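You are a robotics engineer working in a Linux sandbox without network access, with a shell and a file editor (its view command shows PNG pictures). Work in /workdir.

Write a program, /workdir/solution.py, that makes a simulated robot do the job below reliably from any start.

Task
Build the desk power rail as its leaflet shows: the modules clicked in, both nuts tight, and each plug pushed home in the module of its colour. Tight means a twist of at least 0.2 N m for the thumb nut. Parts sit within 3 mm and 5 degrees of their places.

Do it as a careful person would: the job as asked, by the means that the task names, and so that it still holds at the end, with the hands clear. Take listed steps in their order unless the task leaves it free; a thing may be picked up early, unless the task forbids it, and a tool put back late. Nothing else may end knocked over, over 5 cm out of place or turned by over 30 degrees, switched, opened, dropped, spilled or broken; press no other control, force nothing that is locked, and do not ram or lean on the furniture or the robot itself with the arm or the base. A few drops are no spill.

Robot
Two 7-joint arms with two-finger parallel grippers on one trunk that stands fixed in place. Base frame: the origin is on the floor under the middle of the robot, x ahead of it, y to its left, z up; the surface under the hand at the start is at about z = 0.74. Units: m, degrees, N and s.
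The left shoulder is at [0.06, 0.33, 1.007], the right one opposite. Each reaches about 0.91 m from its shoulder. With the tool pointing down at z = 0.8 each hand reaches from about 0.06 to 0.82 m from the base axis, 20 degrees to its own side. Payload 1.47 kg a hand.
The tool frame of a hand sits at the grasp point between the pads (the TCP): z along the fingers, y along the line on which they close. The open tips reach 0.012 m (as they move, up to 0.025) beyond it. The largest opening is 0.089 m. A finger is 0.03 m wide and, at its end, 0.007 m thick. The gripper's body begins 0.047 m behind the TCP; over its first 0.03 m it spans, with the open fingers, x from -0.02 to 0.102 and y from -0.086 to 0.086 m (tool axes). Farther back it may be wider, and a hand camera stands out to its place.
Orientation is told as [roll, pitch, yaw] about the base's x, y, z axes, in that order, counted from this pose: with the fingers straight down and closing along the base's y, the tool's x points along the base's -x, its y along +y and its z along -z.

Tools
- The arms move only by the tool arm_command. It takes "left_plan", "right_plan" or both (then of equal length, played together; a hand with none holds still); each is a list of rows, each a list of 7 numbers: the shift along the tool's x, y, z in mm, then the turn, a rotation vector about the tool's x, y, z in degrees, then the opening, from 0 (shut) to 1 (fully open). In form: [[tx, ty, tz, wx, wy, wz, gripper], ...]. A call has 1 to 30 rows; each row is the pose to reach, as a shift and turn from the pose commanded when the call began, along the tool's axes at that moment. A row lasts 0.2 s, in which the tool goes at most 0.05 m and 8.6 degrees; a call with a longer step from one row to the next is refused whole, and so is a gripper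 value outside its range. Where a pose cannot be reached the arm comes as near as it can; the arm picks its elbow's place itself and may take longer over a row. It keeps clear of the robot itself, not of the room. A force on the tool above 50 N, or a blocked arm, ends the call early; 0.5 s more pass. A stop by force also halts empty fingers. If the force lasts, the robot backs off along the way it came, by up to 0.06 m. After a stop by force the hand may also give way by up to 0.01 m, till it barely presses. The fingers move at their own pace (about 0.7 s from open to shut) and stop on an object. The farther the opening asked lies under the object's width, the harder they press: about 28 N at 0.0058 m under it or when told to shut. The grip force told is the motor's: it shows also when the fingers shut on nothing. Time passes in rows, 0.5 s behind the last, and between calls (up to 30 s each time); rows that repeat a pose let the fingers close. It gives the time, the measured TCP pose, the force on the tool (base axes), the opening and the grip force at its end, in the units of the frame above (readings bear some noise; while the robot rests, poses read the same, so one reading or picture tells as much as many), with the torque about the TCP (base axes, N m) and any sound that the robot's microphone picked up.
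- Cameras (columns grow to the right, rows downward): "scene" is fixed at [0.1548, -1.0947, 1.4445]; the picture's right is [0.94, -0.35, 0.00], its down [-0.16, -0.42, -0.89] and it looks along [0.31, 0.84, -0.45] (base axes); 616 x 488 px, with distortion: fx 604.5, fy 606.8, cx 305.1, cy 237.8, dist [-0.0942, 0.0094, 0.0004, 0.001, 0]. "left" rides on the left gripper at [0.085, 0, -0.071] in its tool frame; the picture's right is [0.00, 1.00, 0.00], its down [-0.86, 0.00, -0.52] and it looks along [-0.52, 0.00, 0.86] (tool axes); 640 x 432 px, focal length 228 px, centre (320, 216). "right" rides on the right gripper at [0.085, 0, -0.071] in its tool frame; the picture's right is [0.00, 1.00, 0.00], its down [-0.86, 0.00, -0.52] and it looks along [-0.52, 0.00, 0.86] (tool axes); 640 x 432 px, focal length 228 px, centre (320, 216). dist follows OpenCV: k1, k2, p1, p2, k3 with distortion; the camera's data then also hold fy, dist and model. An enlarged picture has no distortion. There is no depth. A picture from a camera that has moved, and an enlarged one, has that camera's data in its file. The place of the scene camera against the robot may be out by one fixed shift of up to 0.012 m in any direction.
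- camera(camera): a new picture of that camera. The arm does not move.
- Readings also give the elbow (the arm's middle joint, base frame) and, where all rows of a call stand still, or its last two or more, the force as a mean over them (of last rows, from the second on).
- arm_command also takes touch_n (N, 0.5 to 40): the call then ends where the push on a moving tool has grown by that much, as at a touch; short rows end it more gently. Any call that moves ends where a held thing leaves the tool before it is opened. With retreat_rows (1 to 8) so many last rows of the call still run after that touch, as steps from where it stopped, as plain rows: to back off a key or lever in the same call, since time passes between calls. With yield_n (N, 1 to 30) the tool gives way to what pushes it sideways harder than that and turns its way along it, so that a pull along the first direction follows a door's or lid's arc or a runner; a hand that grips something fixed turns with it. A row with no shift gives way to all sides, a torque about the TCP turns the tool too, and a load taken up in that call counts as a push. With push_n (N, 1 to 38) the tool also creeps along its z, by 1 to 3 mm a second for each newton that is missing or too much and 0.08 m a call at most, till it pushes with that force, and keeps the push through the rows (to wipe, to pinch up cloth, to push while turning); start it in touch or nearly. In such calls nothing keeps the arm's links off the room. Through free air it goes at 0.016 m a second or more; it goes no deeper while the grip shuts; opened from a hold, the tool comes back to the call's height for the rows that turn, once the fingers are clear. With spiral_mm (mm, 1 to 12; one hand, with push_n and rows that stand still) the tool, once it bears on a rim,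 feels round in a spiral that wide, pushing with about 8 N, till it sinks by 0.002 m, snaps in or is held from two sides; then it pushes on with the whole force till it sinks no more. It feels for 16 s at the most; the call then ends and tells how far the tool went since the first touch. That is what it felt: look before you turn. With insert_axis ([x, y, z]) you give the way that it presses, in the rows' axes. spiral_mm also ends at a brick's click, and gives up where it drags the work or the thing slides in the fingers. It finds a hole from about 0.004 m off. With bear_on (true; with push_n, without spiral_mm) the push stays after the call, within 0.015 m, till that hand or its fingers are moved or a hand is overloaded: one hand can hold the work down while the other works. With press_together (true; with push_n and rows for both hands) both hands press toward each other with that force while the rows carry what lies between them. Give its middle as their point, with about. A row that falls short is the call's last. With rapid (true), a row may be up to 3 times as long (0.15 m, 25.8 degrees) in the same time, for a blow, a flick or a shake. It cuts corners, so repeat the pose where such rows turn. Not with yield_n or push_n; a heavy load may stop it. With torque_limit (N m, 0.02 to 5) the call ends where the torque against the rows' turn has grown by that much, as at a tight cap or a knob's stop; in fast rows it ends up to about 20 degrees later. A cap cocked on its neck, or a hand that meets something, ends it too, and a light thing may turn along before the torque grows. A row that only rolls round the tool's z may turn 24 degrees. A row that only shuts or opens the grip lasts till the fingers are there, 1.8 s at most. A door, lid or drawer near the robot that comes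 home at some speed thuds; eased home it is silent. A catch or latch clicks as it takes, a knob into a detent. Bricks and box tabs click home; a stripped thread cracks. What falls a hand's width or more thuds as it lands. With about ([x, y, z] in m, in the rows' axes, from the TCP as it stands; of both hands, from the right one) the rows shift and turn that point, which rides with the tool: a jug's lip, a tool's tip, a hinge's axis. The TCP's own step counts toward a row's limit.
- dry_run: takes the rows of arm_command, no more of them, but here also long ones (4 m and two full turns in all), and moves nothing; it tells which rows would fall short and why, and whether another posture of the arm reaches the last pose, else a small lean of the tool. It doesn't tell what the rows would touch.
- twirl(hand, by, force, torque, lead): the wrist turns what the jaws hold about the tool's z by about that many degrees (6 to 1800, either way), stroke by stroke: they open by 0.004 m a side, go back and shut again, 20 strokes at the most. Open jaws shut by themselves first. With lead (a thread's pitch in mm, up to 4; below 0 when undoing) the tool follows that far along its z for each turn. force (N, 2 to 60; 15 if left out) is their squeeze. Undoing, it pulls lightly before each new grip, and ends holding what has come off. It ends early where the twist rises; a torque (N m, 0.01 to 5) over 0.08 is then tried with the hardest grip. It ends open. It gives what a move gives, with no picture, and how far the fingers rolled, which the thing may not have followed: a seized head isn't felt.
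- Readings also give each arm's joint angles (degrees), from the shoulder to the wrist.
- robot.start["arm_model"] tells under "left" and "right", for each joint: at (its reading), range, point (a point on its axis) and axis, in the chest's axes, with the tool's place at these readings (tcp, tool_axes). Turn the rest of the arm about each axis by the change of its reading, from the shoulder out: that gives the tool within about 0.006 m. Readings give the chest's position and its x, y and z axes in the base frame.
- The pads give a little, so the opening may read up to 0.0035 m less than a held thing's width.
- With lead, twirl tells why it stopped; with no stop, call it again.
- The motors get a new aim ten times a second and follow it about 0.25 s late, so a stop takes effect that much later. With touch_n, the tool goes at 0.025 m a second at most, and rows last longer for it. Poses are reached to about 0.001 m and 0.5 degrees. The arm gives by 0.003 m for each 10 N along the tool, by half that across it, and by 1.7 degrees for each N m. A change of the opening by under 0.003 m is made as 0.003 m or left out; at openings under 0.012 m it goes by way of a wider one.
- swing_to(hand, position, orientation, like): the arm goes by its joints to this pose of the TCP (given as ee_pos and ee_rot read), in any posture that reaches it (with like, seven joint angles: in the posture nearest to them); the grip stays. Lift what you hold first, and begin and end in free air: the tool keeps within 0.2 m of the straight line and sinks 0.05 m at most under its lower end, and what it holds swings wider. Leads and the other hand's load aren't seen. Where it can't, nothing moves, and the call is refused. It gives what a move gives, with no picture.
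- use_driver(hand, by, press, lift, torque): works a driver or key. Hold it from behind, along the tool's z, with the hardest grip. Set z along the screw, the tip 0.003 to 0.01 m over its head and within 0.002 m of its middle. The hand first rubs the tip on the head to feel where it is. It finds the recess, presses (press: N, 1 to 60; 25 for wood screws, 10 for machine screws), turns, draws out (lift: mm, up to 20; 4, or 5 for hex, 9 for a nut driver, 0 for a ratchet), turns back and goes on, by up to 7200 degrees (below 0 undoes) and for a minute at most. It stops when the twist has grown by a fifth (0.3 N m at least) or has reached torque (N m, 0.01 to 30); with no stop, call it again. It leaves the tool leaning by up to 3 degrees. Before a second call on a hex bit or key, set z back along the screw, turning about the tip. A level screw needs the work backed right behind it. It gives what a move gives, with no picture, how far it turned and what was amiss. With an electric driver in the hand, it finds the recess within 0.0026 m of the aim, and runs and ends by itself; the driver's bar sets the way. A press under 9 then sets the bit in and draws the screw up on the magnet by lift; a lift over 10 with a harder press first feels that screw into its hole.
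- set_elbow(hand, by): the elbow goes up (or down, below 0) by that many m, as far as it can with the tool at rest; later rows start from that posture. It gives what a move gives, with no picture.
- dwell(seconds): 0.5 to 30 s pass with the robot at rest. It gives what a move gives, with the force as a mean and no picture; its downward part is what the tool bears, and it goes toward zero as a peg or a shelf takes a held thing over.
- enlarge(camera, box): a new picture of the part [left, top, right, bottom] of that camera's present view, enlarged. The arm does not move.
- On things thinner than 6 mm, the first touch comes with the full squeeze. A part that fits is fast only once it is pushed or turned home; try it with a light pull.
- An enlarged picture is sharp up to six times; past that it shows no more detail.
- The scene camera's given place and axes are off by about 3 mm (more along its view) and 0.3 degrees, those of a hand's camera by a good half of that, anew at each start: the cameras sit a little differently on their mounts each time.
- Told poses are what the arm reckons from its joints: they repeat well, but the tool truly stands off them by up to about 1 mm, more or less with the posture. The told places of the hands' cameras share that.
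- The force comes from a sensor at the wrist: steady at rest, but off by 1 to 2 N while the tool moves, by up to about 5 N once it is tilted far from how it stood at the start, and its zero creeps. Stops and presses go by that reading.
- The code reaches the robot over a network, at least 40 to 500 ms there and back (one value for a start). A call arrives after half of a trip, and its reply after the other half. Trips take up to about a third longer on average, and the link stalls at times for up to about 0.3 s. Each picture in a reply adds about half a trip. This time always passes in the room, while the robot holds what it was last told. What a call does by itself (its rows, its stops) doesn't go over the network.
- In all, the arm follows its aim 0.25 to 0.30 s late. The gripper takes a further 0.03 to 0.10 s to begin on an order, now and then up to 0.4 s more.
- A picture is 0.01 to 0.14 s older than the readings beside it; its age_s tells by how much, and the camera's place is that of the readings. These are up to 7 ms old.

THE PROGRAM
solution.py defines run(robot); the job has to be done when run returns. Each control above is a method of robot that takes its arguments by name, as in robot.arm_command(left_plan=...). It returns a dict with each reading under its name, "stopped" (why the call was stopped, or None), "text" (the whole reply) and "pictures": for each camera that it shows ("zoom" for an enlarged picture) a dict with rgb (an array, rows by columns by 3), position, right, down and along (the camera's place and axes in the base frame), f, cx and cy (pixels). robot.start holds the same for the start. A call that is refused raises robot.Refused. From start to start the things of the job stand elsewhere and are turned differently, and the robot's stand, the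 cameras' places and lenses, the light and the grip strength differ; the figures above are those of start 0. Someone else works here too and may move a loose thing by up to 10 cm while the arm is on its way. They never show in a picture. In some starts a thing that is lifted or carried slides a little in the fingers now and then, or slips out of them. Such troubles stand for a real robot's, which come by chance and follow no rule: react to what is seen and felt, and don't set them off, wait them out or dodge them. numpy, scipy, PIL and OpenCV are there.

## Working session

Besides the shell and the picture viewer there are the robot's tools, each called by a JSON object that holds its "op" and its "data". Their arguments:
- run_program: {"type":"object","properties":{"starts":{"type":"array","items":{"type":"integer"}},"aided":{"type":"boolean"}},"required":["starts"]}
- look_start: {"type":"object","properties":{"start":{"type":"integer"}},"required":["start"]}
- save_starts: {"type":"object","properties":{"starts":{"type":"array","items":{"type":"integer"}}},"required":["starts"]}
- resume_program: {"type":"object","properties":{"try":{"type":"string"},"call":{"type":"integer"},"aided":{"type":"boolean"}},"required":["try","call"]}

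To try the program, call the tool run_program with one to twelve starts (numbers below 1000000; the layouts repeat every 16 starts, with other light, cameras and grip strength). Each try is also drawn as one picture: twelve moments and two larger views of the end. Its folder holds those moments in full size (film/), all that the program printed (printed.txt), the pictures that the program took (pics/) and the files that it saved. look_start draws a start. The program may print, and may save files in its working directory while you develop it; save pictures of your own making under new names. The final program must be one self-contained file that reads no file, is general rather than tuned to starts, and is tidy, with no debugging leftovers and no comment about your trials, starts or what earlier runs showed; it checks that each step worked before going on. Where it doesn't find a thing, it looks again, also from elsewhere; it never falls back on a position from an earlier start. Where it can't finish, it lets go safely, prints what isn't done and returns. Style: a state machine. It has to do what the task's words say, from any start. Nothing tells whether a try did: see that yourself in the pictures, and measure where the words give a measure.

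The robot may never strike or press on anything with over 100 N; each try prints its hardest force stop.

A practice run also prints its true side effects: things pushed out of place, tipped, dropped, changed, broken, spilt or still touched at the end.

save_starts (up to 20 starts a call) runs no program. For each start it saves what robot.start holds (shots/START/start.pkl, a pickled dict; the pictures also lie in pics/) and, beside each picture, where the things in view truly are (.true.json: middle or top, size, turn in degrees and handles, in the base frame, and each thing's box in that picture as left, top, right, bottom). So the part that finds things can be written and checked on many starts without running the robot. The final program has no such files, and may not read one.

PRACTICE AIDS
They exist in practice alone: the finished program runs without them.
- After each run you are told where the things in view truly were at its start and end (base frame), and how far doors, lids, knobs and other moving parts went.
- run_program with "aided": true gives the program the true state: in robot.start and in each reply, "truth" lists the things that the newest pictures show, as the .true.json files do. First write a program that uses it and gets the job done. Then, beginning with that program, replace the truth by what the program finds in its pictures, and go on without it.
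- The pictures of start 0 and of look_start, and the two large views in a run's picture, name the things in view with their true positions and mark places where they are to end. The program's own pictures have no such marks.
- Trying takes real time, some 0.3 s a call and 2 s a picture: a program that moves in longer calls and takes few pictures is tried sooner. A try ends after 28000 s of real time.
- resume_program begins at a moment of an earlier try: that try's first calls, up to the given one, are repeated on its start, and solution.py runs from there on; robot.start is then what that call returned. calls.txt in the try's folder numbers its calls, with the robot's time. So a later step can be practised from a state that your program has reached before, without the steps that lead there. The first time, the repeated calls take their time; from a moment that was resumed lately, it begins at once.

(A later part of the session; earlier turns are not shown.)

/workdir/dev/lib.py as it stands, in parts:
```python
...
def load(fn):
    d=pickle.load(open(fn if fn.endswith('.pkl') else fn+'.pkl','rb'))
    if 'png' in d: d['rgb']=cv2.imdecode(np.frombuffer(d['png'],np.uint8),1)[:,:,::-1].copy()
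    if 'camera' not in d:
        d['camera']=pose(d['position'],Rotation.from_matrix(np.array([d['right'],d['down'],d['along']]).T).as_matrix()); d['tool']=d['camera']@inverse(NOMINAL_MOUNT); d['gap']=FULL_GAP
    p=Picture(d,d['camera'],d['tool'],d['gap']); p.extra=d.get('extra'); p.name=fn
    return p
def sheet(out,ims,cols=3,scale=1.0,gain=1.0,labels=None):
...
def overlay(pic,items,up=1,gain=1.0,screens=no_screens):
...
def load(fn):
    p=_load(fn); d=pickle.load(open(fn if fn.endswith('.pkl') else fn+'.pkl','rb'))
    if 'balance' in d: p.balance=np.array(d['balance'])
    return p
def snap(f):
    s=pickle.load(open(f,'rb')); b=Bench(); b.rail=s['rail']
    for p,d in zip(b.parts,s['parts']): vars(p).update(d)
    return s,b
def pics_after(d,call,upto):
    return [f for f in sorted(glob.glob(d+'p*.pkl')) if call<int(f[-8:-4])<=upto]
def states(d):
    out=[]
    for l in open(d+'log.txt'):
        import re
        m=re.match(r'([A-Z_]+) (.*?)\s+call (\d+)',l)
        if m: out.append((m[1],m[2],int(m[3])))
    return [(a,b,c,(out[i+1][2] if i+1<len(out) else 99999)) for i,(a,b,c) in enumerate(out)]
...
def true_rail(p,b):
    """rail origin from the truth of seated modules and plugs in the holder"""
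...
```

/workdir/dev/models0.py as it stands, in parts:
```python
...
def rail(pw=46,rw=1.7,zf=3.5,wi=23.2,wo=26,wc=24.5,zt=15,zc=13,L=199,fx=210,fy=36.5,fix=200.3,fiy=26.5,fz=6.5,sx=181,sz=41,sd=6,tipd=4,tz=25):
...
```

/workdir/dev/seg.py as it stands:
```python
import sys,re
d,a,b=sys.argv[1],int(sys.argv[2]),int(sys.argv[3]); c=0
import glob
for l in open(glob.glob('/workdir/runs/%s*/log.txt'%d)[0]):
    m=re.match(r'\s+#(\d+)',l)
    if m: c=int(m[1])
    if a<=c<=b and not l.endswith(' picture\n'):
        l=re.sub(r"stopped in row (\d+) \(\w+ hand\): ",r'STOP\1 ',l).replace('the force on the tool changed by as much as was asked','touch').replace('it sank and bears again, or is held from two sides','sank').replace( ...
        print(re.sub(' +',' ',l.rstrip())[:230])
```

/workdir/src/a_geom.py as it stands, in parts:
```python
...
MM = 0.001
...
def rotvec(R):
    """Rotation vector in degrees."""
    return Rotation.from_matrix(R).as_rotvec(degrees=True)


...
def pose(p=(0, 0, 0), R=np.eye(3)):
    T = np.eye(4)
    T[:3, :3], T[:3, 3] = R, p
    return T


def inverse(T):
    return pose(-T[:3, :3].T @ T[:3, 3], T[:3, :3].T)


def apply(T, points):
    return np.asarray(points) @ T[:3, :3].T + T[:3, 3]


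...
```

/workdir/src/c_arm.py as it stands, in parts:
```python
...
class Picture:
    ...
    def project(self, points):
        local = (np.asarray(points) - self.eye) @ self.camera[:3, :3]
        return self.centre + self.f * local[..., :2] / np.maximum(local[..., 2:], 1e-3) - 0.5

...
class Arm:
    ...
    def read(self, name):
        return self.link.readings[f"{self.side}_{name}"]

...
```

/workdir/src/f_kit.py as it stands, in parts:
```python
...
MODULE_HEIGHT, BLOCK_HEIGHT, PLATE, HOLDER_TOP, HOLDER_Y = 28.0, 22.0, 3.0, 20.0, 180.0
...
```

```bash
cd /workdir; export OMP_NUM_THREADS=1 OPENBLAS_NUM_THREADS=1; cat dev/ins.py; python3 dev/ins.py 014 stick tester charger; python3 dev/ins.py 012 stick tester charger
```

```text
import sys,glob,re
for d in sorted(glob.glob('/workdir/runs/%s*/'%sys.argv[1])):
    print(d); cur=None; zs=None
    for l in open(d+'log.txt'):
        m=re.match(r'([A-Z_]+) (.*?)\s+call (\d+)',l)
        if m:
            if cur: print('  ',cur[:330])
            cur=f'{m[2][:12]:12}@{m[3]} ' if m[1]=='INSERT' and (len(sys.argv)<3 or any(a in m[2] for a in sys.argv[2:])) else None; h0=None; p0=None
            continue
        mm=re.match(r'\s+#(\d+) t\d+ \w (\w+) (\{.*?\})? ?\[\s*([-\d.]+)\s+([-\d.]+)\s+([-\d.]+)\s*\]',l)
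        if not cur:
            if mm: zs=float(mm[6])
            continue
        if 'height_over_seat' in l and h0 is None: h0=float(l.split()[-1]); continue
        m=re.match(r'\s+#(\d+) t\d+ \w (\w+) (\{.*?\})? ?\[\s*([-\d.]+)\s+([-\d.]+)\s+([-\d.]+)\s*\].*F \[(.*?)\] gap ([\d.]+)',l)
        if m:
            p=[float(m[i]) for i in (4,5,6)]
            if p0 is None: p0=None
            o=m[3] or ''
            k='S' if 'spiral' in o else 'P'+re.search(r"push_n': ([\d.]+)",o)[1] if 'push_n' in o else 'T' if 'touch' in o else None
            if k and zs is not None: cur+=f"{k}:{p[2]-zs+h0:.1f}{'*' if 'snap' in l else ''} "
        if False: pass
    
/workdir/runs/014_start35/
   red charger @712 T:10.3 P8:10.2 P15:5.1 P22:3.8 P28:-0.4* P2:-0.4 
   usb stick   @740 T:9.5 P8:9.5 S:3.8 T:3.8 P8:3.7 P15:0.6* P22:-0.6 P2:-0.5 
   network test@771 T:12.8 P8:12.8 S:4.7 T:4.9 P8:4.9 P15:1.7 P22:0.1* P2:0.1 
   video stick @804 T:7.1 P8:6.6 P15:5.4 P22:4.2 P28:-0.7* P2:-0.7 
/workdir/runs/014_start36/
   red charger @699 T:9.7 P8:6.8 P15:5.3 P22:0.7* P2:0.7 
   usb stick   @728 T:6.0 P8:6.0 P15:4.8 P22:0.5* P2:0.5 
   network test@758 T:12.2 P8:7.2 T:6.3 P8:6.3 P15:3.3 P22:0.3* P2:0.3 
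   video stick @790 T:7.7 P8:7.7 P15:6.7 P22:4.9 P28:0.2* P2:0.2 
/workdir/runs/014_start38/
   red charger @680 T:11.5 P8:11.3 P15:6.2 P22:5.1 P28:3.4 P33:-3.2* P2:-4.1 
   usb stick   @711 T:9.1 P8:8.6 S:5.5 T:5.6 P8:5.5 P15:5.5 P22:4.5 P28:1.4 P33:-6.7* P2:-6.8 
   network test@748 T:13.0 P8:13.1 S:5.5 T:5.8 P8:5.7 P15:3.1 P22:0.8* P2:0.8 
   video stick @782 T:8.5 P8:8.5 P15:8.4 P22:8.2 P28:3.5 P33:-2.2* P2:-2.2 
/workdir/runs/014_start39/
/workdir/runs/014_start40/
/workdir/runs/014_start41/
   red charger @664 T:17.2 P8:17.2 S:11.6 T:12.1 P8:11.8 P15:7.1 P22:5.6 P28:2.3 P33:-5.4 P2:-6.0 
   usb stick   @731 T:8.4 P8:8.0 P15:5.6 P22:3.8 P28:-1.0* P2:-1.0 
   network test@761 T:6.8 P8:5.6 P15:2.8 P22:0.5* P2:0.5 
   video stick @790 T:8.7 P8:8.8 S:5.6 T:6.2 P8:6.2 P15:5.9 P22:4.8 P28:4.0 P33:-2.8* P2:-2.8 
/workdir/runs/014_start42/
/workdir/runs/014_start43/
   red charger @767 T:9.4 P8:6.8 P15:5.2 P22:0.8* P2:0.8 
   usb stick   @795 T:6.4 P8:6.3 P15:6.2 P22:6.0 P28:5.7 P33:-6.0 P2:-5.7 
/workdir/runs/014_start44/
/workdir/runs/014_start45/
   red charger @717 T:12.2 P8:11.6 P15:6.7 P22:5.0 P28:0.6* P2:0.6 
   usb stick   @748 T:6.5 P8:6.3 P15:2.6 P22:1.2* P2:1.3 
   network test@779 T:11.8 P8:12.4 S:5.4 T:5.4 P8:5.1 P15:2.2 P22:0.0* P2:0.0 
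   video stick @813 T:8.9 P8:8.8 S:5.4 T:6.1 P8:6.1 P15:6.0 P22:4.8 P28:0.1* P2:0.2 
/workdir/runs/014_start46/
/workdir/runs/014_start47/
   red charger @687 T:11.5 P8:9.5 P15:4.4 P22:-0.2* P2:-0.2 
   usb stick   @714 T:8.4 P8:4.5 P15:2.8 P22:-1.3* P2:-1.3 
   network test@741 T:6.0 P8:5.7 P15:2.7 P22:0.8* P2:0.8 
   video stick @771 T:7.2 P8:7.2 P15:7.0 P22:6.9 P28:6.7 P33:6.3 P38:1.9 P38:-2.4 P2:-2.5 
/workdir/runs/012_start32/
   red charger @1232 T:7.2 P7:4.4 P8:4.3 P15:3.2 P22:-1.4* 
   usb stick   @1261 T:7.8 P7:6.4 P8:6.4 P15:5.2 P22:1.0* 
   network test@1290 T:6.3 P8:6.2 P15:6.2 P22:6.0 P28:5.8 P33:5.6 P38:1.5 P38:-6.6 
   video stick @1352 T:6.6 P7:6.5 S:3.3 T:2.2 P8:2.2 P15:2.1 P22:1.9 P28:-2.6* 
/workdir/runs/012_start33/
   red charger @797 T:10.8 P7:8.8 S:3.2 T:3.3 P8:3.3 P15:2.9 P22:-1.2* 
   usb stick   @833 T:9.7 P7:7.3 S:5.3 T:5.4 P8:5.4 P15:4.9 P22:-0.1* 
   network test@869 T:5.3 P8:4.3 P15:1.8 P22:-0.5* 
   video stick @925 T:7.1 P7:7.0 S:4.2 T:4.0 P8:4.0 P15:3.9 P22:1.9 P28:-2.6* 
/workdir/runs/012_start34/
   red charger @787 T:15.6 P7:15.6 S:5.9 T:6.0 P8:6.0 P15:5.8 P22:5.1 P28:2.9 P33:-1.7* 
   usb stick   @822 T:6.9 P7:6.6 S:4.1 T:4.5 P8:4.5 P15:4.4 P22:2.4 P28:1.5 P33:-6.0* 
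   network test@899 T:5.0 P8:4.6 P15:4.5 P22:0.2 P28:-2.3* 
   video stick @929 T:6.1 P8:4.8 P15:4.2 P22:2.3 P28:2.1 P33:-2.7* 
/workdir/runs/012_start37/
   red charger @1645 T:14.1 P7:9.2 S:2.8 T:1.5 P8:1.5 P15:1.5 P22:1.4 P28:-2.9* 
   usb stick   @1679 T:3.6 P8:2.7 P15:2.2 P22:-2.0* 
   network test@1707 T:4.2 P8:3.2 P15:2.6 P22:1.8 P28:-2.5* 
   video stick @1736 T:7.0 P7:6.9 S:3.7 T:3.4 P8:3.4 P15:3.3 P22:1.6 P28:1.1 P33:-6.3* 
```

```bash
cd /workdir; grep -h "spiral" runs/01[1-4]*/log.txt | sed -E 's/.*gap [0-9.]+//; s/J \[[^]]*\]//; s/row [0-9]+//; s/(left|right) hand//' | sed -E 's/[-0-9.]+/N/g' | sort | uniq -c | sort -rn; grep -h "spiral" runs/014*/log.txt | cut -c1-330 | sed -E 's/J \[[^]]*\]//; s/.insert_axis.: \[[^]]*\]//' | head -40; cat dev/wrap.py 2>/dev/null | head -120; ls dev
```

```text
     19  ['the left tool went since the first touch: [N, N, N]', 'stopped in  (): it sank and bears again, or is held from two sides']
     13  ['the right tool went since the first touch: [N, N, N]', 'stopped in  (): it sank and bears again, or is held from two sides']
     13  ['the left tool went since the first touch: [N, N, N]']
     12  ['the right tool went since the first touch: [N, N, N]']
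     11   ['the left tool went since the first touch: [N, N, N]', 'stopped in  (): it sank and bears again, or is held from two sides']
      9   ['the right tool went since the first touch: [N, N, N]', 'stopped in  (): it sank and bears again, or is held from two sides']
      5  ['the left tool went since the first touch: [N, N, N]', 'heard: snap', 'stopped in  (): it sank and bears again, or is held from two sides']
      3  ['the right tool went since the first touch: [N, N, N]', 'stops so far: N, the hardest at N N', 'stopped in  (): it sank and bears again, or is held from two sides']
      3  ['the right tool went since the first touch: [N, N, N]', 'heard: snap', 'stopped in  (): it sank and bears again, or is held from two sides']
      3  ['the left tool went since the first touch: [N, N, N]', 'stops so far: N, the hardest at N N']
      2  ['the left tool went since the first touch: [N, N, N]', 'stops so far: N, the hardest at N N', 'stopped in  (): it sank and bears again, or is held from two sides']
      1  ['the left tool went since the first touch: [N, N, N]', 'heard: snap', 'stops so far: N, the hardest at N N', 'stopped in  (): it sank and bears again, or is held from two sides']
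      1   ['the right tool went since the first touch: [N, N, N]']
    #627 t1250 l arm5 {'push_n': 10, 'spiral_mm': 2.5} [529.7 246.5 824.1] [0.4, 0.9, -150.3] F [1.5, 0.1, 0.6] gap 25.9  ['the left tool went since the first touch: [-0.0032, -0.0007, -0.0073]', 'stopped in row 5 (left hand): it sank and bears again, or is held from two sides']
    #743 t1805 l arm5 {'push_n': 10, 'spiral_mm': 2.5} [531.4   6.9 827.6] [-0.1, -2.3, 90.0] F [0.5, 0.8, 1.9] gap 17.8  ['the left tool went since the first touch: [0.0007, 0.001, -0.0058]', 'stopped in row 5 (left hand): it sank and bears again, or is held from two sides']
    #774 t1873 l arm5 {'push_n': 10, 'spiral_mm': 2.5} [529.8 -37.6 828.5] [0.9, 1.3, 179.7] F [0.7, 0.1, 0.6] gap 14.0  ['the left tool went since the first touch: [-0.0019, 0.0018, -0.008]', 'stopped in row 5 (left hand): it sank and bears again, or is held from two sides']
    #519 t1032 r arm5 {'push_n': 10, 'spiral_mm': 2.5} [528.1 149.  800.8] [-0.9, 5.5, 89.7] F [-0.8, -1.8, 1.9] gap 44.9  ['the right tool went since the first touch: [-0.0018, 0.001, -0.0196]', 'stopped in row 5 (right hand): it sank and bears again, or is held from two sides']
    #550 t1090 r arm5 {'push_n': 10, 'spiral_mm': 2.5} [ 529.6 -215.1  800. ] [0.2, 0.2, -89.8] F [-0.4, -1.7, 0.9] gap 44.9  ['the right tool went since the first touch: [-0.0009, 0.0018, -0.0198]', 'stopped in row 5 (right hand): it sank and bears again, or is held from two sides']
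    #584 t1173 r arm5 {'push_n': 10, 'spiral_mm': 2.5} [529.2 -35.8 803.5] [0.5, -2.2, -90.4] F [-4.3, -4.6, 10.8] gap 52.0  ['the right tool went since the first touch: [-0.0004, -0.0002, -0.0032]']
    #714 t1955 l arm5 {'push_n': 10, 'spiral_mm': 2.5} [ 530.1 -141.8  828.7] [2.0, -2.8, -90.4] F [-0.6, 1.2, 0.9] gap 18.0  ['the left tool went since the first touch: [-0.0014, 0.0024, -0.0033]', 'stopped in row 5 (left hand): it sank and bears again, or is held from two sides']
    #751 t2042 l arm5 {'push_n': 10, 'spiral_mm': 2.5} [ 531.1 -186.6  828. ] [0.9, -6.9, -90.3] F [-0.7, 0.3, 1.0] gap 16.1  ['the left tool went since the first touch: [-0.001, 0.0013, -0.0074]', 'stopped in row 5 (left hand): it sank and bears again, or is held from two sides']
    #508 t994 l arm5 {'push_n': 10, 'spiral_mm': 2.5} [531.2 295.6 798.6] [-0.2, 0.2, -89.9] F [0.0, -0.2, 0.4] gap 44.9  ['the left tool went since the first touch: [-0.0005, 0.0017, -0.02]', 'stopped in row 5 (left hand): it sank and bears again, or is held from two sides']
    #538 t1045 r arm5 {'push_n': 10, 'spiral_mm': 2.5} [529.8 -65.6 800.3] [1.6, 0.0, -89.7] F [0.0, -0.3, -0.7] gap 44.9  ['the right tool went since the first touch: [-0.0022, 0.0006, -0.0195]', 'stopped in row 5 (right hand): it sank and bears again, or is held from two sides']
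    #523 t1089 r arm5 {'push_n': 10, 'spiral_mm': 2.5} [ 531.6 -216.5  798.4] [0.3, -0.5, -90.6] F [0.4, -0.4, 0.7] gap 44.8  ['the right tool went since the first touch: [-0.0006, 0.0012, -0.0199]', 'stopped in row 5 (right hand): it sank and bears again, or is held from two sides']
    #667 t1770 l arm5 {'push_n': 10, 'spiral_mm': 2.5} [532.2 -32.4 835.5] [-0.6, 3.0, 90.0] F [0.5, 0.5, 0.5] gap 36.1  ['the left tool went since the first touch: [0.0003, 0.0034, -0.0056]', 'stopped in row 5 (left hand): it sank and bears again, or is held from two sides']
    #793 t2064 l arm5 {'push_n': 10, 'spiral_mm': 2.5} [ 529.5 -176.8  831.2] [-3.2, 9.1, 89.9] F [-0.5, 1.7, -0.1] gap 26.0  ['the left tool went since the first touch: [-0.0032, 0.0027, -0.0032]', 'stopped in row 5 (left hand): it sank and bears again, or is held from two sides']
    #616 t1219 r arm5 {'push_n': 10, 'spiral_mm': 2.5} [ 530.8 -115.3  798.9] [0.0, -0.7, -89.7] F [-0.9, -0.6, 0.2] gap 44.7  ['the right tool went since the first touch: [-0.0001, 0.0004, -0.0201]', 'stopped in row 5 (right hand): it sank and bears again, or is held from two sides']
    #721 t1588 r arm5 {'push_n': 10, 'spiral_mm': 2.5} [ 531.  -117.2  824.7] [1.1, 0.2, -30.2] F [0.9, 0.0, 0.0] gap 24.9  ['the right tool went since the first touch: [-0.0028, 0.0012, -0.0069]', 'stopped in row 5 (right hand): it sank and bears again, or is held from two sides']
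    #538 t1172 r arm5 {'push_n': 10, 'spiral_mm': 2.5} [530.3 147.3 800.9] [-1.1, 2.4, 90.3] F [-0.5, -0.6, 0.7] gap 44.7  ['the right tool went since the first touch: [-0.0006, -0.0013, -0.019]', 'stopped in row 5 (right hand): it sank and bears again, or is held from two sides']
    #636 t1403 r arm5 {'push_n': 10, 'spiral_mm': 2.5} [528.9 142.6 824.7] [-0.7, -6.0, 90.4] F [0.2, 0.8, 0.8] gap 26.1  ['the right tool went since the first touch: [-0.0016, -0.0035, -0.007]', 'stopped in row 5 (right hand): it sank and bears again, or is held from two sides']
    #782 t2064 l arm5 {'push_n': 10, 'spiral_mm': 2.5} [ 530.1 -139.   829.1] [0.7, 0.5, 179.8] F [-0.4, -0.2, 1.4] gap 14.1  ['the left tool went since the first touch: [-0.0016, 0.0009, -0.0071]', 'stopped in row 5 (left hand): it sank and bears again, or is held from two sides']
    #816 t2155 l arm5 {'push_n': 10, 'spiral_mm': 2.5} [ 529.2 -179.3  831.3] [2.7, -7.8, -89.5] F [-1.1, -0.2, 0.9] gap 26.1  ['the left tool went since the first touch: [-0.0026, 0.003, -0.0032]', 'stopped in row 5 (left hand): it sank and bears again, or is held from two sides']
    #571 t1338 l arm5 {'push_n': 10, 'spiral_mm': 2.5} [530.2 246.7 827.1] [0.6, 0.8, -149.9] F [0.5, -0.8, 1.1] gap 24.8  ['the left tool went since the first touch: [-0.0004, 0.0024, -0.0071]', 'stopped in row 5 (left hand): it sank and bears again, or is held from two sides']
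    #645 t1669 r arm5 {'push_n': 10, 'spiral_mm': 2.5} [ 531.6 -116.9  825.2] [0.8, -0.1, -30.0] F [0.8, 0.3, 0.8] gap 24.8  ['the right tool went since the first touch: [-0.0014, -0.0004, -0.0002]', 'stopped in row 5 (right hand): it sank and bears again, or is held from two sides']


# ---- development logging
import pickle, time, traceback, os
_LOG = open('log.txt', 'w')
_S = dict(calls=0, job=None, truth={}, t0=time.time())
np.set_printoptions(precision=1, suppress=True, linewidth=250)
def say(*a): print(*a, file=_LOG, flush=True)
def _notes(reply):
    return [l[:150] for l in reply['text'].split('\n') if l and not l.startswith(('left_', 'right_', 'time', 'chest')) and 'joints allow' not in l]
def _p(T): return '%s r%s' % (T[:3, 3] / MM, rotvec(T[:3, :3]))
_call = Link.__call__
def _logged(self, name, **k):
    _S['calls'] += 1
    r = _call(self, name, **k)
    job = _S['job']
    for t in r.get('truth', []): _S['truth'].setdefault(t['name'], {}); _S['last'] = r['truth']
    if name in ('camera', 'enlarge'): return r
    side = k.get('hand') or ('left' if 'left_plan' in k else 'right')
    g = lambda n: r[f'{side}_{n}']
    opts = {a: (np.round(b, 2).tolist() if not isinstance(b, str) else b) for a, b in k.items() if not a.endswith('_plan') and a not in ('hand', 'like', 'position', 'orientation', 'insert_axis')}
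    n = [x.replace('; the commanded pose', '|').split('|')[0] for x in _notes(r)]
    say('    #%d t%.0f %s %s%s %s' % (_S['calls'], r['time'], side[0], name[:3], len(k.get(side + '_plan', [])), opts or ''), np.array(g('ee_pos')) / MM, g('ee_rot'), 'F', g('contact_force'), 'gap %.1f' % (g('finger_gap') / MM), 'J', np.round(g('joint angles')).astype(int).tolist(), n or '')
    return r
Link.__call__ = _logged
_wrap = Arm.wrap
def _keep(self, shot):
    p = _wrap(self, shot); p.name = 'p%04d' % _S['calls']
    pickle.dump(dict(f=p.f, cx=p.centre[0], cy=p.centre[1], camera=p.camera, tool=p.tool, gap=p.gap, balance=self.balance, extra=_S.pop('last', None),
                     png=cv2.imencode('.png', p.rgb[:, :, ::-1])[1].tobytes()), open(p.name + '.pkl', 'wb'))
    say('    #%d picture' % _S['calls'])
    return p
Arm.wrap = _keep
def _snapshot(job, state):
    b = job.bench; ix = lambda p: None if p is None else b.parts.index(p)
    return dict(state=state.name, rail=b.rail, parts=[{k: v for k, v in vars(p).items() if k not in ('shape', 'looks')} for p in b.parts],
                arms=[{k: (v if k != 'told_mounts' else v[-20:]) for k, v in vars(a).items() if k not in ('link', 'chain')} for a in job.arms], arm=job.arms.index(job.arm), part=ix(job.part),
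                move=None if job.move is None else (ix(job.move.part), job.arms.index(job.move.arm), *job.move[2:]), whim=job.planner.whim,
                job={k: v for k, v in vars(job).items() if k not in ('link', 'bench', 'arms', 'planner', 'arm', 'part', 'move')}, calls=_S['calls'])
def _restore(job, s):
    b = job.bench; b.rail = s['rail']
    for p, d in zip(b.parts, s['parts']): vars(p).update(d)
    for a, d in zip(job.arms, s['arms']): vars(a).update(d)
    job.arm = job.arms[s['arm']]; job.part = None if s['part'] is None else b.parts[s['part']]
    job.move = None if s['move'] is None else Move(b.parts[s['move'][0]], job.arms[s['move'][1]], *s['move'][2:])
    job.planner.whim = s['whim']; vars(job).update(s['job']); _S['calls'] = s['calls']
    return State[s['state']]
def _state(state):
    f = getattr(Job, state.name.lower())
    def g(self):
        say('%s %s  call %d t%.0f real %.0f' % (state.name, self.part.name if self.part else '', _S['calls'], self.link.readings['time'], time.time() - _S['t0']))
        pickle.dump(_snapshot(self, state), open('s%04d_%s.pkl' % (_S['calls'], state.name), 'wb'))
        try: r = f(self)
        except Setback as e:
            say('  !!SETBACK', state.name, self.part.name if self.part else '', e); raise
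        if state is State.PLAN and self.move:
            m = self.move; say('  move', m.part.name, m.arm.side, 'final' if m.final else 'transfer', 'w%.0f' % (m.width / MM), 'lean %.0f>%.0f' % (tilts(m.part.pose @ m.hold), tilts(m.goal @ m.hold)), 'goal', _p(m.goal))
        if state is State.LOCATE: say('  located', self.part.middle / MM, 'tilt %.0f' % angle(self.part.pose[:3, 2], Z), 'head %.0f' % heading(self.part.pose), self.part.sure_of_way)
        if state is State.FIND_RAIL: say('  rail', _p(self.bench.rail))
        if state is State.SURVEY: say('  survey', [(p.name[:10], None if p.pose is None else np.round(p.middle / MM).astype(int).tolist()) for p in self.bench.parts if not p.placed])
        return r
    setattr(Job, state.name.lower(), g)
for _s in State:
    if _s is not State.DONE: _state(_s)
def _trace(owner, name, fmt):
    f = getattr(owner, name) if owner else globals()[name]
    def g(*a, **k):
        r = f(*a, **k); say('  ' + name, fmt(r, *a, **k)); return r
    setattr(owner, name, g) if owner else globals().__setitem__(name, g)
_trace(None, 'held_pose', lambda r, part, hold, pic: '%.2f shift(tool) %s' % (r[0], _p(inverse(pic.tool) @ r[1] @ hold)))
_trace(None, 'find_rail', lambda r, pic: '%.2f %s' % (r[0], _p(r[1])))
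_trace(Bench, 'sight_rail', lambda r, b, place, *a, **k: '%.2f off %s r%s' % (r[0], (apply(r[1] @ inverse(b.rail), place) - place) / MM, rotvec((inverse(b.rail) @ r[1])[:3, :3])))
_trace(Bench, 'offset_from_seat', lambda r, *a: 'None' if r is None else _p(r))
_trace(Bench, 'examine', lambda r, b, part, *a, **k: '%s %.2f %s tilt %.0f' % (part.name, r[0], apply(r[1], part.shape.middle) / MM, angle(r[1][:3, 2], Z)))
_trace(Job, 'height_over_seat', lambda r, j: '%.1f' % r)
_trace(Arm, 'calibrate', lambda r, a: '%s %s' % (r, _p(inverse(NOMINAL_MOUNT) @ a.mount)))
_fit = fit
def fit(*a, **k):
    r = _fit(*a, **k)
    import sys
    who = sys._getframe(1).f_code.co_name
    if who in ('pick', 'locate', 'find_rail'): say('  fit', who, '%.2f' % r[1], 'moved', (apply(r[0], a[0].middle) - apply(a[1], a[0].middle)) / MM, '%.1f deg' % apart(r[0], a[1])[1])
    return r
RESUME = None
def run(robot):
    job = _S['job'] = Job(robot) if RESUME is None else None
    try:
        if RESUME is None: job.run()
        else:
            import base64
            s, first_readings = pickle.loads(base64.b64decode(RESUME))
            robot.start.update({k: v for k, v in first_readings.items() if k not in robot.start})
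            job = _S['job'] = Job(robot); job.run(_restore(job, s))
    except Exception:
        say(traceback.format_exc()); raise
    say('END', job.trouble, [p.name for p in job.bench.parts if not p.placed])
base.py
build.py
common.py
dbg.py
e1.py
e2.py
e3.py
e4.py
e5.py
e6.py
ed.py
ins.py
lib.py
models0.py
mont.py
seg.py
show.py
summ.py
t1.py
t10.py
t11.py
t12.py
t13.py
t14.py
t15.py
t16.py
t17.py
t2.py
t20.py
t21.py
t22.py
t23.py
t24.py
t25.py
t26.py
t27.py
t28.py
t3.py
t30.py
t31.py
t32.py
t33.py
t34.py
t4.py
t5.py
t6.py
t7.py
t8.py
t9.py
wrap.py
x_short.py
```

```bash
cd /workdir; export OMP_NUM_THREADS=1 OPENBLAS_NUM_THREADS=1; cat > dev/t35.py <<'E'
exec(open('/workdir/dev/lib.py').read())
np.set_printoptions(precision=1)
ims=[];lab=[]
for d in sorted(glob.glob('/workdir/runs/%s*/'%sys.argv[1])):
    for st,name,c0,c1 in states(d):
        if st!='PICK' or not any(a in name for a in sys.argv[2:]): continue
        s,b=snap(d+'s%04d_PICK.pkl'%c0); part=b.parts[s['move'][0]]
        s2,b2=snap(glob.glob(d+'s%04d_*.pkl'%c1)[0]); T=b2.parts[s['move'][0]].pose
        fs=pics_after(d,c0,c1)
        if not fs: continue
        p=load(fs[0]); tr=true_rail(p,b)
        nom=b.rail@pose(np.array([part.stand,HOLDER_Y,HOLDER_TOP])*MM)
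        print(d[-8:],name,'locate',(inverse(nom)@part.pose)[:3,3]/MM,rotvec((inverse(nom)@part.pose)[:3,:3]),'pick',(inverse(nom)@T)[:3,3]/MM,rotvec((inverse(nom)@T)[:3,:3]))
        im=overlay(p,[(part.shape,T)],up=2); c=(p.project(apply(T,part.shape.middle))*2).astype(int)
        ims.append(im[max(c[1]-200,0):c[1]+200,c[0]-200:c[0]+200]); lab.append(d[-8:])
sheet('show',ims,cols=4,labels=lab)
E
python3 dev/t35.py '014' "usb stick"
```

```text
start35/ usb stick locate [-0.3 -0.6 -0.1] [-0.   0.1  0.1] pick [-2.  -0.8  0.1] [0.  0.  0.1]
start36/ usb stick locate [-1.6  0.8 -0.1] [-0.   0.   0.1] pick [-2.1  0.7 -0.1] [ 0.  -0.   0.1]
start38/ usb stick locate [-1.4 -0.7 -0.1] [0.  0.1 0. ] pick [-1.6 -0.9 -0.1] [0.1 0.1 0. ]
start41/ usb stick locate [-0.6 -0.8  0. ] [0. 0. 0.] pick [-0.6 -0.8  0. ] [0. 0. 0.]
start41/ usb stick locate [ 0.3 -0.9 -0. ] [ 0. -0.  0.] pick [ 0.3 -0.9 -0. ] [ 0. -0.  0.]
start41/ usb stick locate [-1.  -1.2 -0. ] [ 0.  0. -0.] pick [-1.3 -0.8  0.1] [ 0.   0.1 -0.1]
start43/ usb stick locate [-1.1  0.3 -0.1] [ 0.   0.1 -0. ] pick [-1.3  0.7 -0.1] [ 0. -0. -0.]
start45/ usb stick locate [-0.   1.9  0.1] [-0.  0. -0.] pick [-0.5  2.2  0.2] [-0. -0. -0.]
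start47/ usb stick locate [-0.1  0.8 -0.2] [ 0.  0. -0.] pick [-0.1  0.8 -0.2] [ 0.  0. -0.]
```

View /workdir/view/show.png

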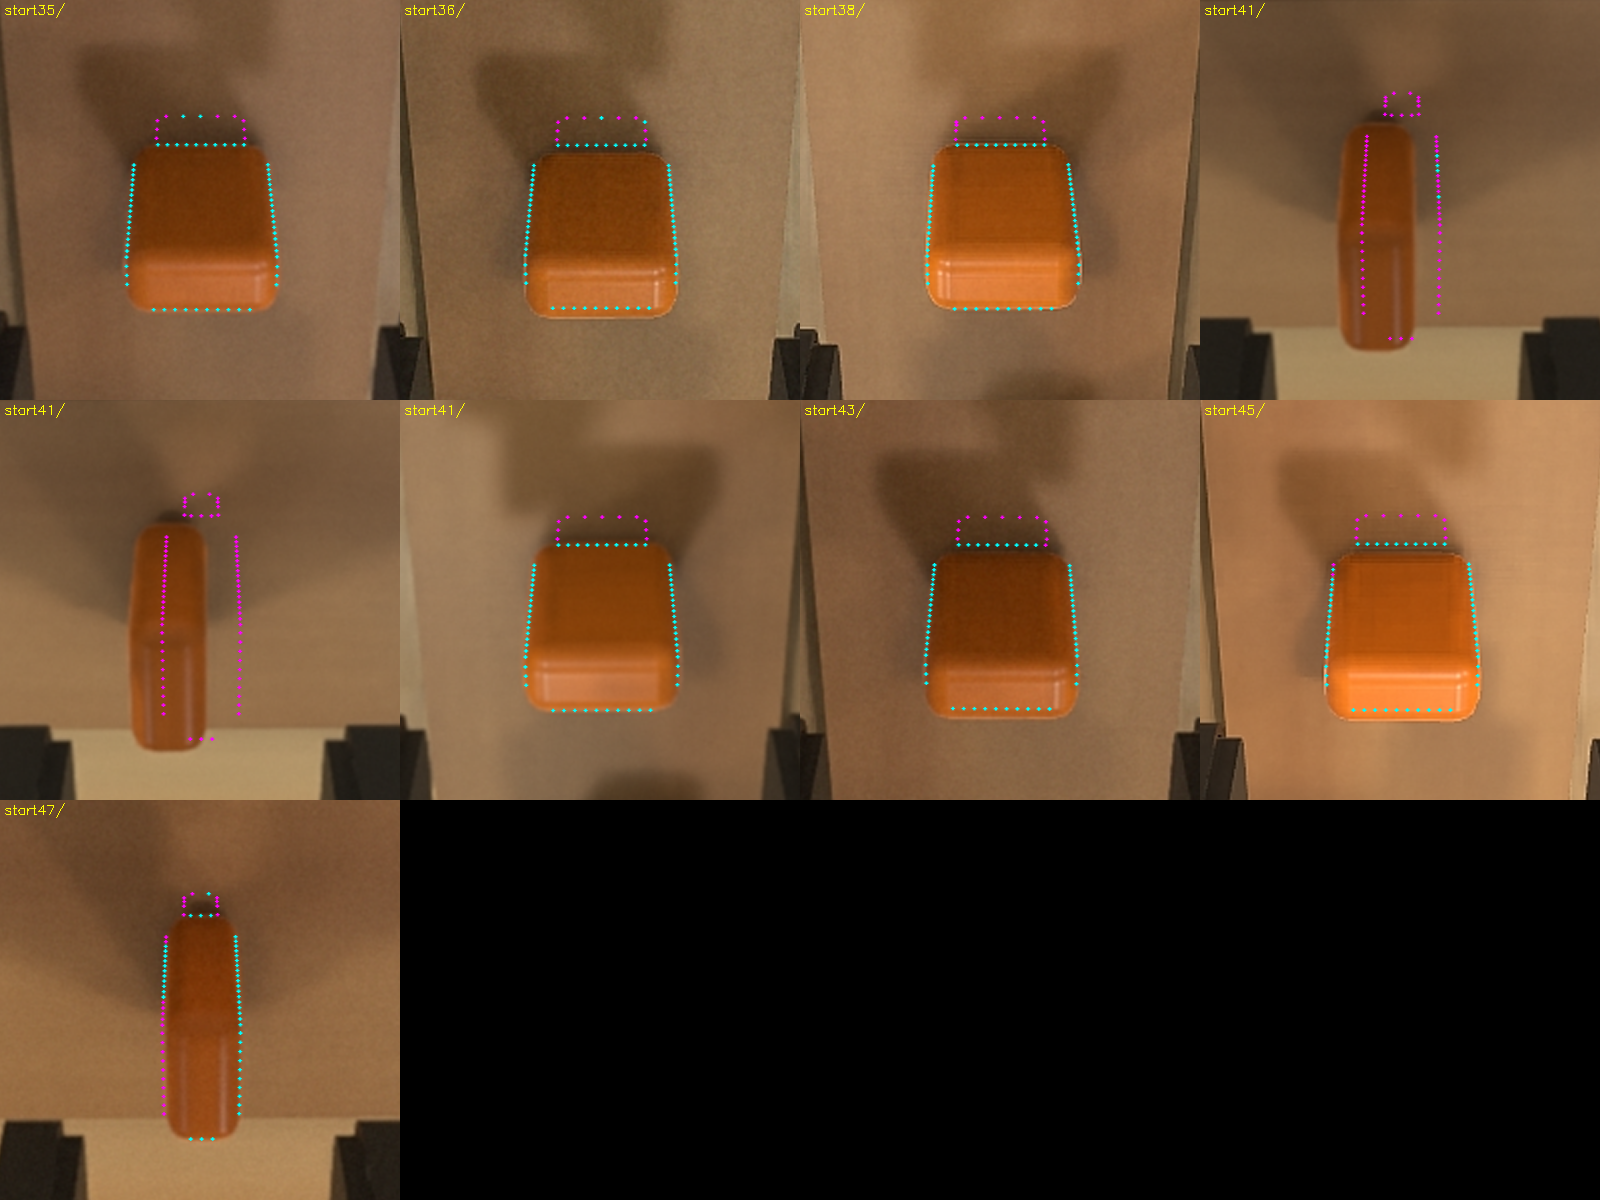

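```bash
cd /workdir; python3 dev/seg.py 014_start41 694 727; grep calibrate runs/014_start41/log.txt; echo; python3 dev/seg.py 014_start38 434 452; echo; python3 dev/seg.py 014_start44 40 66
```

```text
 #694 t1827 r arm1 [466.1 43.2 908.6] [0.1,15.0,-179.9] F [0.5,0.4,0.5] gap 88.8 J [52,12,-7,115,-14,43,55]
 #696 t1830 r arm9 [ 466.7 -116.7 908.1] [0.1,15.0,-180.0] F [0.8,0.5,0.0] gap 88.8 J [43,-6,-13,138,-15,36,41]
 sight_rail 0.63 off [ 0.3 -0.3 -0.5] r[-0. -0. 0.]
 offset_from_seat [-0.3 1.2 -0.2] r[ 0.5 -0.2 -0.1]
CHOOSE red charger call 697 t1830 real 4018
LOCATE usb stick call 697 t1830 real 4018
 #698 t1835 r arm14 [ 360.8 -420.2 1000. ] [0.0,-0.1,-179.9] F [1.3,0.6,0.1] gap 88.8 J [27,-40,-34,140,-22,76,5]
 #699 t1839 l arm14 [645.1 282. 894.9] [0.6,14.7,179.8] F [-0.3,0.9,-0.3] gap 44.0 J [-4,18,10,112,-6,36,9]
 #700 t1841 l arm2 [645.1 285.5 894.8] [-0.1,15.3,179.7] F [0.2,0.5,-0.7] gap 44.0 J [-4,17,10,113,-7,35,9]
 #701 t1842 l arm1 [645.3 285.3 895.2] [-0.1,15.4,179.7] F [0.1,0.6,-0.7] gap 88.8 J [-4,17,10,113,-7,35,9]
 #703 t1846 l arm9 [645.9 124.6 894. ] [-0.1,14.9,-179.9] F [-0.1,0.9,-0.2] gap 88.8 J [12,24,10,102,-14,41,30]
 located [710.7 203.1 785.3] tilt 0 head -90 True
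PLAN usb stick call 704 t1846 real 4030
 move usb stick left final w9 lean 0>0 goal [530.6 -94.4 789.7] r[ -0. 0. -90.2]
PICK usb stick call 704 t1846 real 4033
 #705 t1852 l arm8 [711. 203.4 854.4] [-0.3,0.2,179.8] F [0.1,0.2,-0.1] gap 22.7 J [5,45,10,70,-8,65,15]
 fit pick 0.17 moved [ 0. 0.4 -0. ] 0.0 deg
 !!SETBACK PICK usb stick the usb stick has moved
RECOVER usb stick call 706 t1852 real 4037
 #707 t1855 l arm6 [710.7 203.3 899.3] [-0.2,0.1,179.8] F [0.2,0.7,-0.1] gap 22.7 J [5,43,10,66,-8,71,15]
CHOOSE usb stick call 707 t1855 real 4039
LOCATE usb stick call 707 t1855 real 4039
 #708 t1858 l arm8 [647.2 283.5 894.8] [0.1,14.8,-179.9] F [0.1,0.9,-0.5] gap 22.7 J [-4,18,10,112,-7,36,10]
 #709 t1860 l arm1 [647.4 283.2 894.7] [0.1,14.7,-180.0] F [0.1,0.8,-0.3] gap 88.8 J [-4,18,10,112,-7,36,10]
 #711 t1863 l arm9 [647.3 122.7 894.4] [0.1,14.7,-180.0] F [0.2,1.0,-0.1] gap 88.8 J [12,24,10,102,-14,41,30]
 located [710.6 202.2 785.3] tilt 0 head -90 True
PLAN usb stick call 712 t1863 real 4046
 move usb stick left final w9 lean 0>0 goal [530.6 -94.4 789.7] r[ -0. 0. -90.2]
PICK usb stick call 712 t1863 real 4049
 #713 t1869 l arm8 [710.3 202.3 855. ] [0.0,0.2,180.0] F [0.1,0.4,-0.4] gap 22.7 J [3,45,12,71,-10,65,16]
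 fit pick 0.08 moved [0. 0.7 0. ] 0.0 deg
 !!SETBACK PICK usb stick the usb stick has moved
RECOVER usb stick call 714 t1869 real 4054
 #715 t1872 l arm6 [710.4 201.9 900. ] [0.0,0.2,180.0] F [0.6,0.3,-0.1] gap 22.7 J [4,43,12,67,-9,71,16]
CHOOSE usb stick call 715 t1872 real 4055
LOCATE usb stick call 715 t1872 real 4055
 #716 t1875 l arm8 [656.4 129.6 896.5] [-0.2,14.8,-179.9] F [0.1,0.9,-0.1] gap 22.7 J [10,25,12,100,-15,42,30]
 #717 t1877 l arm1 [656.6 129.6 896.5] [-0.1,14.8,-179.9] F [-0.2,0.9,-0.1] gap 88.5 J [10,26,12,100,-15,42,30]
 #719 t1880 l arm9 [656.7 290. 896.7] [-0.1,14.8,-179.9] F [0.1,0.4,-0.2] gap 88.5 J [-5,19,10,109,-8,37,9]
 located [710.4 203.4 785.3] tilt 0 head -90 True
PLAN usb stick call 720 t1880 real 4062
 move usb stick left final w18 lean 0>0 goal [530.6 -94.4 789.7] r[ -0. 0. -90.2]
PICK usb stick call 720 t1880 real 4065
 #721 t1888 l arm16 [710.7 203.1 851.7] [-0.1,0.1,-90.4] F [0.4,1.2,-0.4] gap 31.6 J [14,45,-5,70,4,65,99]
 fit pick 0.75 moved [0.4 0.4 0.1] 0.1 deg
 #723 t1891 l arm4 [710.5 203.2 831.7] [-0.1,0.1,-90.5] F [0.4,0.5,-0.2] gap 31.6 J [14,46,-5,72,4,62,99]
 #724 t1893 l arm6 {T: 5} [711. 203.4 806.6] [-0.1,0.1,-90.5] F [0.2,0.5,-0.1] gap 31.6 J [14,48,-4,72,4,59,98]
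 #725 t1894 l arm1 [711. 203.5 806.7] [-0.1,0.1,-90.5] F [0.3,0.6,0.1] gap 17.9 J [14,48,-5,72,4,59,98]
 #726 t1896 l arm5 [710.6 203.7 829.3] [-0.1,0.1,-90.5] F [0.4,0.0,-0.5] gap 17.9 J [14,47,-5,72,4,62,98]
ALIGN usb stick call 726 t1896 real 4079
 #727 t1904 l arm30 [530.9 -95.1 856.3] [0.0,0.1,-90.4] F [0.2,0.4,-0.3] gap 17.9 J [41,38,1,81,-1,60,132]
  calibrate True [ 0.4 -0.4  2.6] r[-0.  0.  0.]
  calibrate True [-0.2  0.2 -0.1] r[-0.  0.  0.]

 #434 t970 r arm5 [ 452.1 -487.4 795.9] [-0.3,-29.9,-149.9] F [0.4,0.6,0.2] gap 45.1 J [-9,23,-3,117,-20,64,-30]
SET_DOWN video module call 434 t970 real 1649
 #435 t975 r arm22 [ 375.7 -402.3 796.4] [0.0,44.8,-120.1] F [0.3,0.7,0.2] gap 45.1 J [-29,2,-8,154,63,52,-149]
 held_pose 0.82 shift(tool) [ 0.2 -0. 0.5] r[-0.1 -0.4 0.1]
 #437 t978 r arm7 {T: 3} [ 375.3 -401.7 771. ] [0.0,44.8,-120.1] F [0.0,0.3,1.1] gap 45.1 J [-29,7,-7,153,67,51,-154] ['STOP7 touch']
 #438 t979 r arm1 [ 376.8 -402.3 771. ] [0.0,44.9,-120.1] F [0.7,0.3,0.0] gap 57.2 J [-29,8,-7,153,67,51,-154]
 #439 t981 r arm6 [ 375.5 -402.7 815.8] [0.0,44.8,-120.2] F [0.7,0.4,0.0] gap 57.2 J [-29,-2,-8,155,59,54,-145]
CHOOSE video module call 439 t981 real 1666
LOCATE video module call 439 t981 real 1666
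 #440 t985 r arm16 [ 359.9 -419.2 1000.4] [0.0,0.2,180.0] F [0.7,0.3,0.2] gap 57.2 J [-44,-36,22,141,14,73,-30]
 #441 t992 l arm30 [ 243.6 -208.3 911.8] [4.4,39.3,142.0] F [-0.7,0.9,-0.5] gap 88.9 J [-32,-30,108,132,26,6,22] ['left hand out of reach,approached as far as the arm can: row 20 (row 20: the arm would meet the other arm; short by
 !!SETBACK LOCATE video module a pose was out of reach
RECOVER video module call 441 t992 real 1679
 #442 t993 l arm6 [ 243.6 -208.5 913.7] [4.4,39.3,142.0] F [-0.6,1.1,-0.6] gap 88.9 J [-32,-30,108,132,26,7,22] ['left hand out of reach,approached as far as the arm can: row 2 (row 2: the arm would meet the other arm; short by 0.
CHOOSE video module call 442 t993 real 1681
LOCATE video module call 442 t993 real 1681
 #443 t994 l arm6 [ 243.7 -208.5 913.6] [4.4,39.3,142.0] F [-0.6,1.0,-0.6] gap 88.9 J [-32,-30,108,132,26,7,22] ['left hand out of reach,approached as far as the arm can: row 1 (row 1: the arm would meet the other arm; short by 0.
 #444 t995 l arm3 [ 243.7 -208.5 913.6] [4.4,39.3,142.0] F [-0.6,1.0,-0.5] gap 88.9 J [-32,-30,108,132,26,7,22] ['left hand out of reach,approached as far as the arm can: row 1 (row 1: the arm would meet the other arm; short by 0.
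 #445 t999 l swi0 [ 360.1 421. 1000.2] [-0.1,0.3,180.0] F [-0.5,0.9,-0.5] gap 88.9 J [-17,-32,0,141,0,71,-17]
 #446 t1004 l arm30 [ 244.4 -209.9 915.1] [4.4,39.1,142.2] F [-1.0,1.0,-0.7] gap 88.9 J [-32,-29,108,132,24,7,24] ['left hand out of reach,approached as far as the arm can: row 20 (row 20: the arm would meet the other arm; short b
 !!SETBACK LOCATE video module a pose was out of reach
RECOVER video module call 446 t1004 real 1694
 #447 t1006 l arm6 [ 245.2 -209. 915. ] [4.5,39.2,142.2] F [-0.7,1.0,-0.7] gap 88.9 J [-32,-29,108,132,24,7,24] ['left hand out of reach,approached as far as the arm can: row 1 (row 1: the arm would meet the other arm; short by 0.
CHOOSE video module call 447 t1006 real 1696
LOCATE video module call 447 t1006 real 1696
 #448 t1007 l arm6 [ 245.2 -209. 915. ] [4.5,39.2,142.2] F [-0.6,1.2,-0.6] gap 88.9 J [-32,-29,108,132,24,7,24] ['left hand out of reach,approached as far as the arm can: row 1 (row 1: the arm would meet the other arm; short by 0.
 #449 t1008 l arm3 [ 245.2 -209. 915. ] [4.5,39.2,142.2] F [-0.6,1.1,-0.7] gap 88.9 J [-32,-29,108,132,24,7,24] ['left hand out of reach,approached as far as the arm can: row 1 (row 1: the arm would meet the other arm; short by 0.
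 #450 t1011 l swi0 [360.5 420.5 999.8] [0.0,0.1,179.9] F [-0.5,0.9,-0.6] gap 88.9 J [-16,-32,0,141,0,71,-17]
 #451 t1012 l arm1 [360.7 420.3 999.9] [-0.1,0.1,179.9] F [-0.7,0.6,-0.6] gap 88.9 J [-17,-32,0,141,0,71,-17]
 #452 t1015 r arm11 [ 349.3 -358.3 862.8] [0.1,15.2,-135.1] F [0.8,0.2,-0.2] gap 57.2 J [-23,-34,12,167,30,41,-79]

 #41 t118 l arm9 [391.7 181.2 875.2] [0.0,15.1,-135.0] F [0.0,0.0,-0.2] gap 88.8 J [-16,-22,48,151,2,40,73]
 examine switch module 0.52 [436.2 307.1 765.7] tilt 26
 located [436.2 307.1 765.7] tilt 26 head 120 False
PLAN switch module call 42 t118 real 280
 move switch module right final w45 lean 26>0 goal [531. 153.2 763. ] r[ -0. -0. -90.1]
PICK switch module call 42 t118 real 286
 #43 t127 l arm13 [ 359.9 420. 1000.1] [0.0,0.2,180.0] F [0.1,-0.2,-0.1] gap 88.8 J [-13,-33,-3,141,-2,71,-15]
 #44 t132 r arm24 [413.1 299.5 827.2] [21.9,-13.7,-60.0] F [-0.1,0.1,0.0] gap 58.8 J [-91,-59,142,66,10,52,-58]
 fit pick 0.69 moved [ 0.6 -0.2 0.2] 0.4 deg
 #46 t135 r arm4 [419.7 303.4 808.5] [22.1,-13.2,-60.2] F [0.0,0.2,0.0] gap 58.8 J [-92,-62,143,64,11,50,-58]
 #47 t137 r arm6 {T: 5} [427. 308.3 785.4] [22.1,-13.2,-60.2] F [0.0,0.1,0.1] gap 58.8 J [-94,-66,143,61,12,50,-58]
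 #48 t139 r arm1 [426.9 308.3 785.8] [22.1,-13.2,-60.2] F [-0.1,0.2,0.3] gap 44.9 J [-94,-66,143,61,12,50,-58]
 #49 t141 r arm5 [426.3 308.4 807.7] [22.1,-13.2,-60.2] F [0.0,0.0,-0.4] gap 44.9 J [-94,-64,142,61,12,52,-59]
ALIGN switch module call 49 t141 real 313
 #50 t143 r arm30 [426.5 308.3 842.5] [22.1,-13.2,-60.2] F [0.0,0.1,-0.4] gap 44.9 J [-94,-61,141,60,12,55,-60] ['right hand out of reach,approached as far as the arm can: row 5 (row 5: the arm would meet the other arm; short by 0
 !!SETBACK ALIGN switch module a pose was out of reach
RECOVER switch module call 50 t143 real 318
 #51 t144 r arm5 [426.4 308.3 842.1] [22.1,-13.2,-60.2] F [0.1,0.1,-0.3] gap 44.9 J [-94,-61,141,60,12,55,-60] ['right hand out of reach,approached as far as the arm can: row 1 (row 1: the arm would meet the other arm; short by 0.
 held_pose 0.72 shift(tool) [ 0.1 -0. 0.6] r[-0.1 -0.3 0.1]
SET_DOWN switch module call 52 t144 real 322
 #53 t146 r arm7 [424.7 306.3 840.5] [21.1,-12.8,-60.4] F [0.0,0.2,-0.4] gap 44.9 J [-94,-61,142,60,12,56,-60] ['right hand out of reach,approached as far as the arm can: row 2 (row 2: the arm would meet the other arm; short by 0.
 !!SETBACK SET_DOWN switch module a pose was out of reach
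RECOVER switch module call 53 t146 real 325
 #54 t147 r arm5 [424.7 306.4 840.6] [21.1,-12.8,-60.4] F [-0.1,0.2,-0.4] gap 44.9 J [-94,-61,142,60,12,56,-60] ['right hand out of reach,approached as far as the arm can: row 1 (row 1: the arm would meet the other arm; short by 0
 held_pose 0.73 shift(tool) [-0.1 -0. 0.1] r[-0.1 0. 0. ]
SET_DOWN switch module call 55 t147 real 328
 #56 t149 r arm10 [424.6 306.4 840.6] [21.1,-12.8,-60.4] F [-0.1,0.1,-0.5] gap 44.9 J [-94,-61,142,60,12,56,-60] ['right hand out of reach,approached as far as the arm can: row 2 (row 2: the arm would meet the other arm; short by 
 !!SETBACK SET_DOWN switch module a pose was out of reach
RECOVER switch module call 56 t149 real 331
 #57 t150 r arm5 [424.6 306.4 840.6] [21.1,-12.8,-60.4] F [0.0,0.1,-0.4] gap 44.9 J [-94,-61,142,60,12,56,-60] ['right hand out of reach,approached as far as the arm can: row 1 (row 1: the arm would meet the other arm; short by 0.
 held_pose 0.72 shift(tool) [-0. -0. 0.] r[-0. 0. 0.]
SET_DOWN switch module call 58 t150 real 335
 #59 t152 r arm10 [424.7 306.4 840.6] [21.1,-12.8,-60.4] F [0.0,0.1,-0.3] gap 44.9 J [-94,-61,142,60,12,56,-60] ['right hand out of reach,approached as far as the arm can: row 2 (row 2: the arm would meet the other arm; short by 0
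 !!SETBACK SET_DOWN switch module a pose was out of reach
RECOVER switch module call 59 t152 real 338
 #60 t154 r arm5 [424.6 306.4 840.6] [21.1,-12.8,-60.4] F [0.0,0.3,-0.4] gap 44.9 J [-94,-61,142,60,12,56,-60] ['right hand out of reach,approached as far as the arm can: row 1 (row 1: the arm would meet the other arm; short by 0.
 held_pose 0.72 shift(tool) [-0. -0. 0.] r[-0. -0. 0.]
SET_DOWN switch module call 61 t154 real 341
 #62 t156 r arm10 [424.7 306.4 840.6] [21.1,-12.8,-60.4] F [0.1,0.3,-0.3] gap 44.9 J [-94,-61,142,60,12,56,-60] ['right hand out of reach,approached as far as the arm can: row 2 (row 2: the arm would meet the other arm; short by 0
 !!SETBACK SET_DOWN switch module a pose was out of reach
RECOVER switch module call 62 t156 real 344
 #63 t157 r arm5 [424.6 306.4 840.6] [21.1,-12.8,-60.4] F [-0.1,0.3,-0.3] gap 44.9 J [-94,-61,142,60,12,56,-60] ['right hand out of reach,approached as far as the arm can: row 1 (row 1: the arm would meet the other arm; short by 0
 held_pose 0.74 shift(tool) [-0. -0. 0.] r[-0. -0. 0.]
SET_DOWN switch module call 64 t157 real 347
 #65 t161 r arm11 [386.1 166.6 803.8] [-0.2,0.6,-89.8] F [0.1,-0.1,-0.5] gap 44.9 J [-96,-40,146,96,28,52,-51]
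 held_pose 0.57 shift(tool) [-0.5 0. 2.6] r[ 0. 1.3 -0. ]
```

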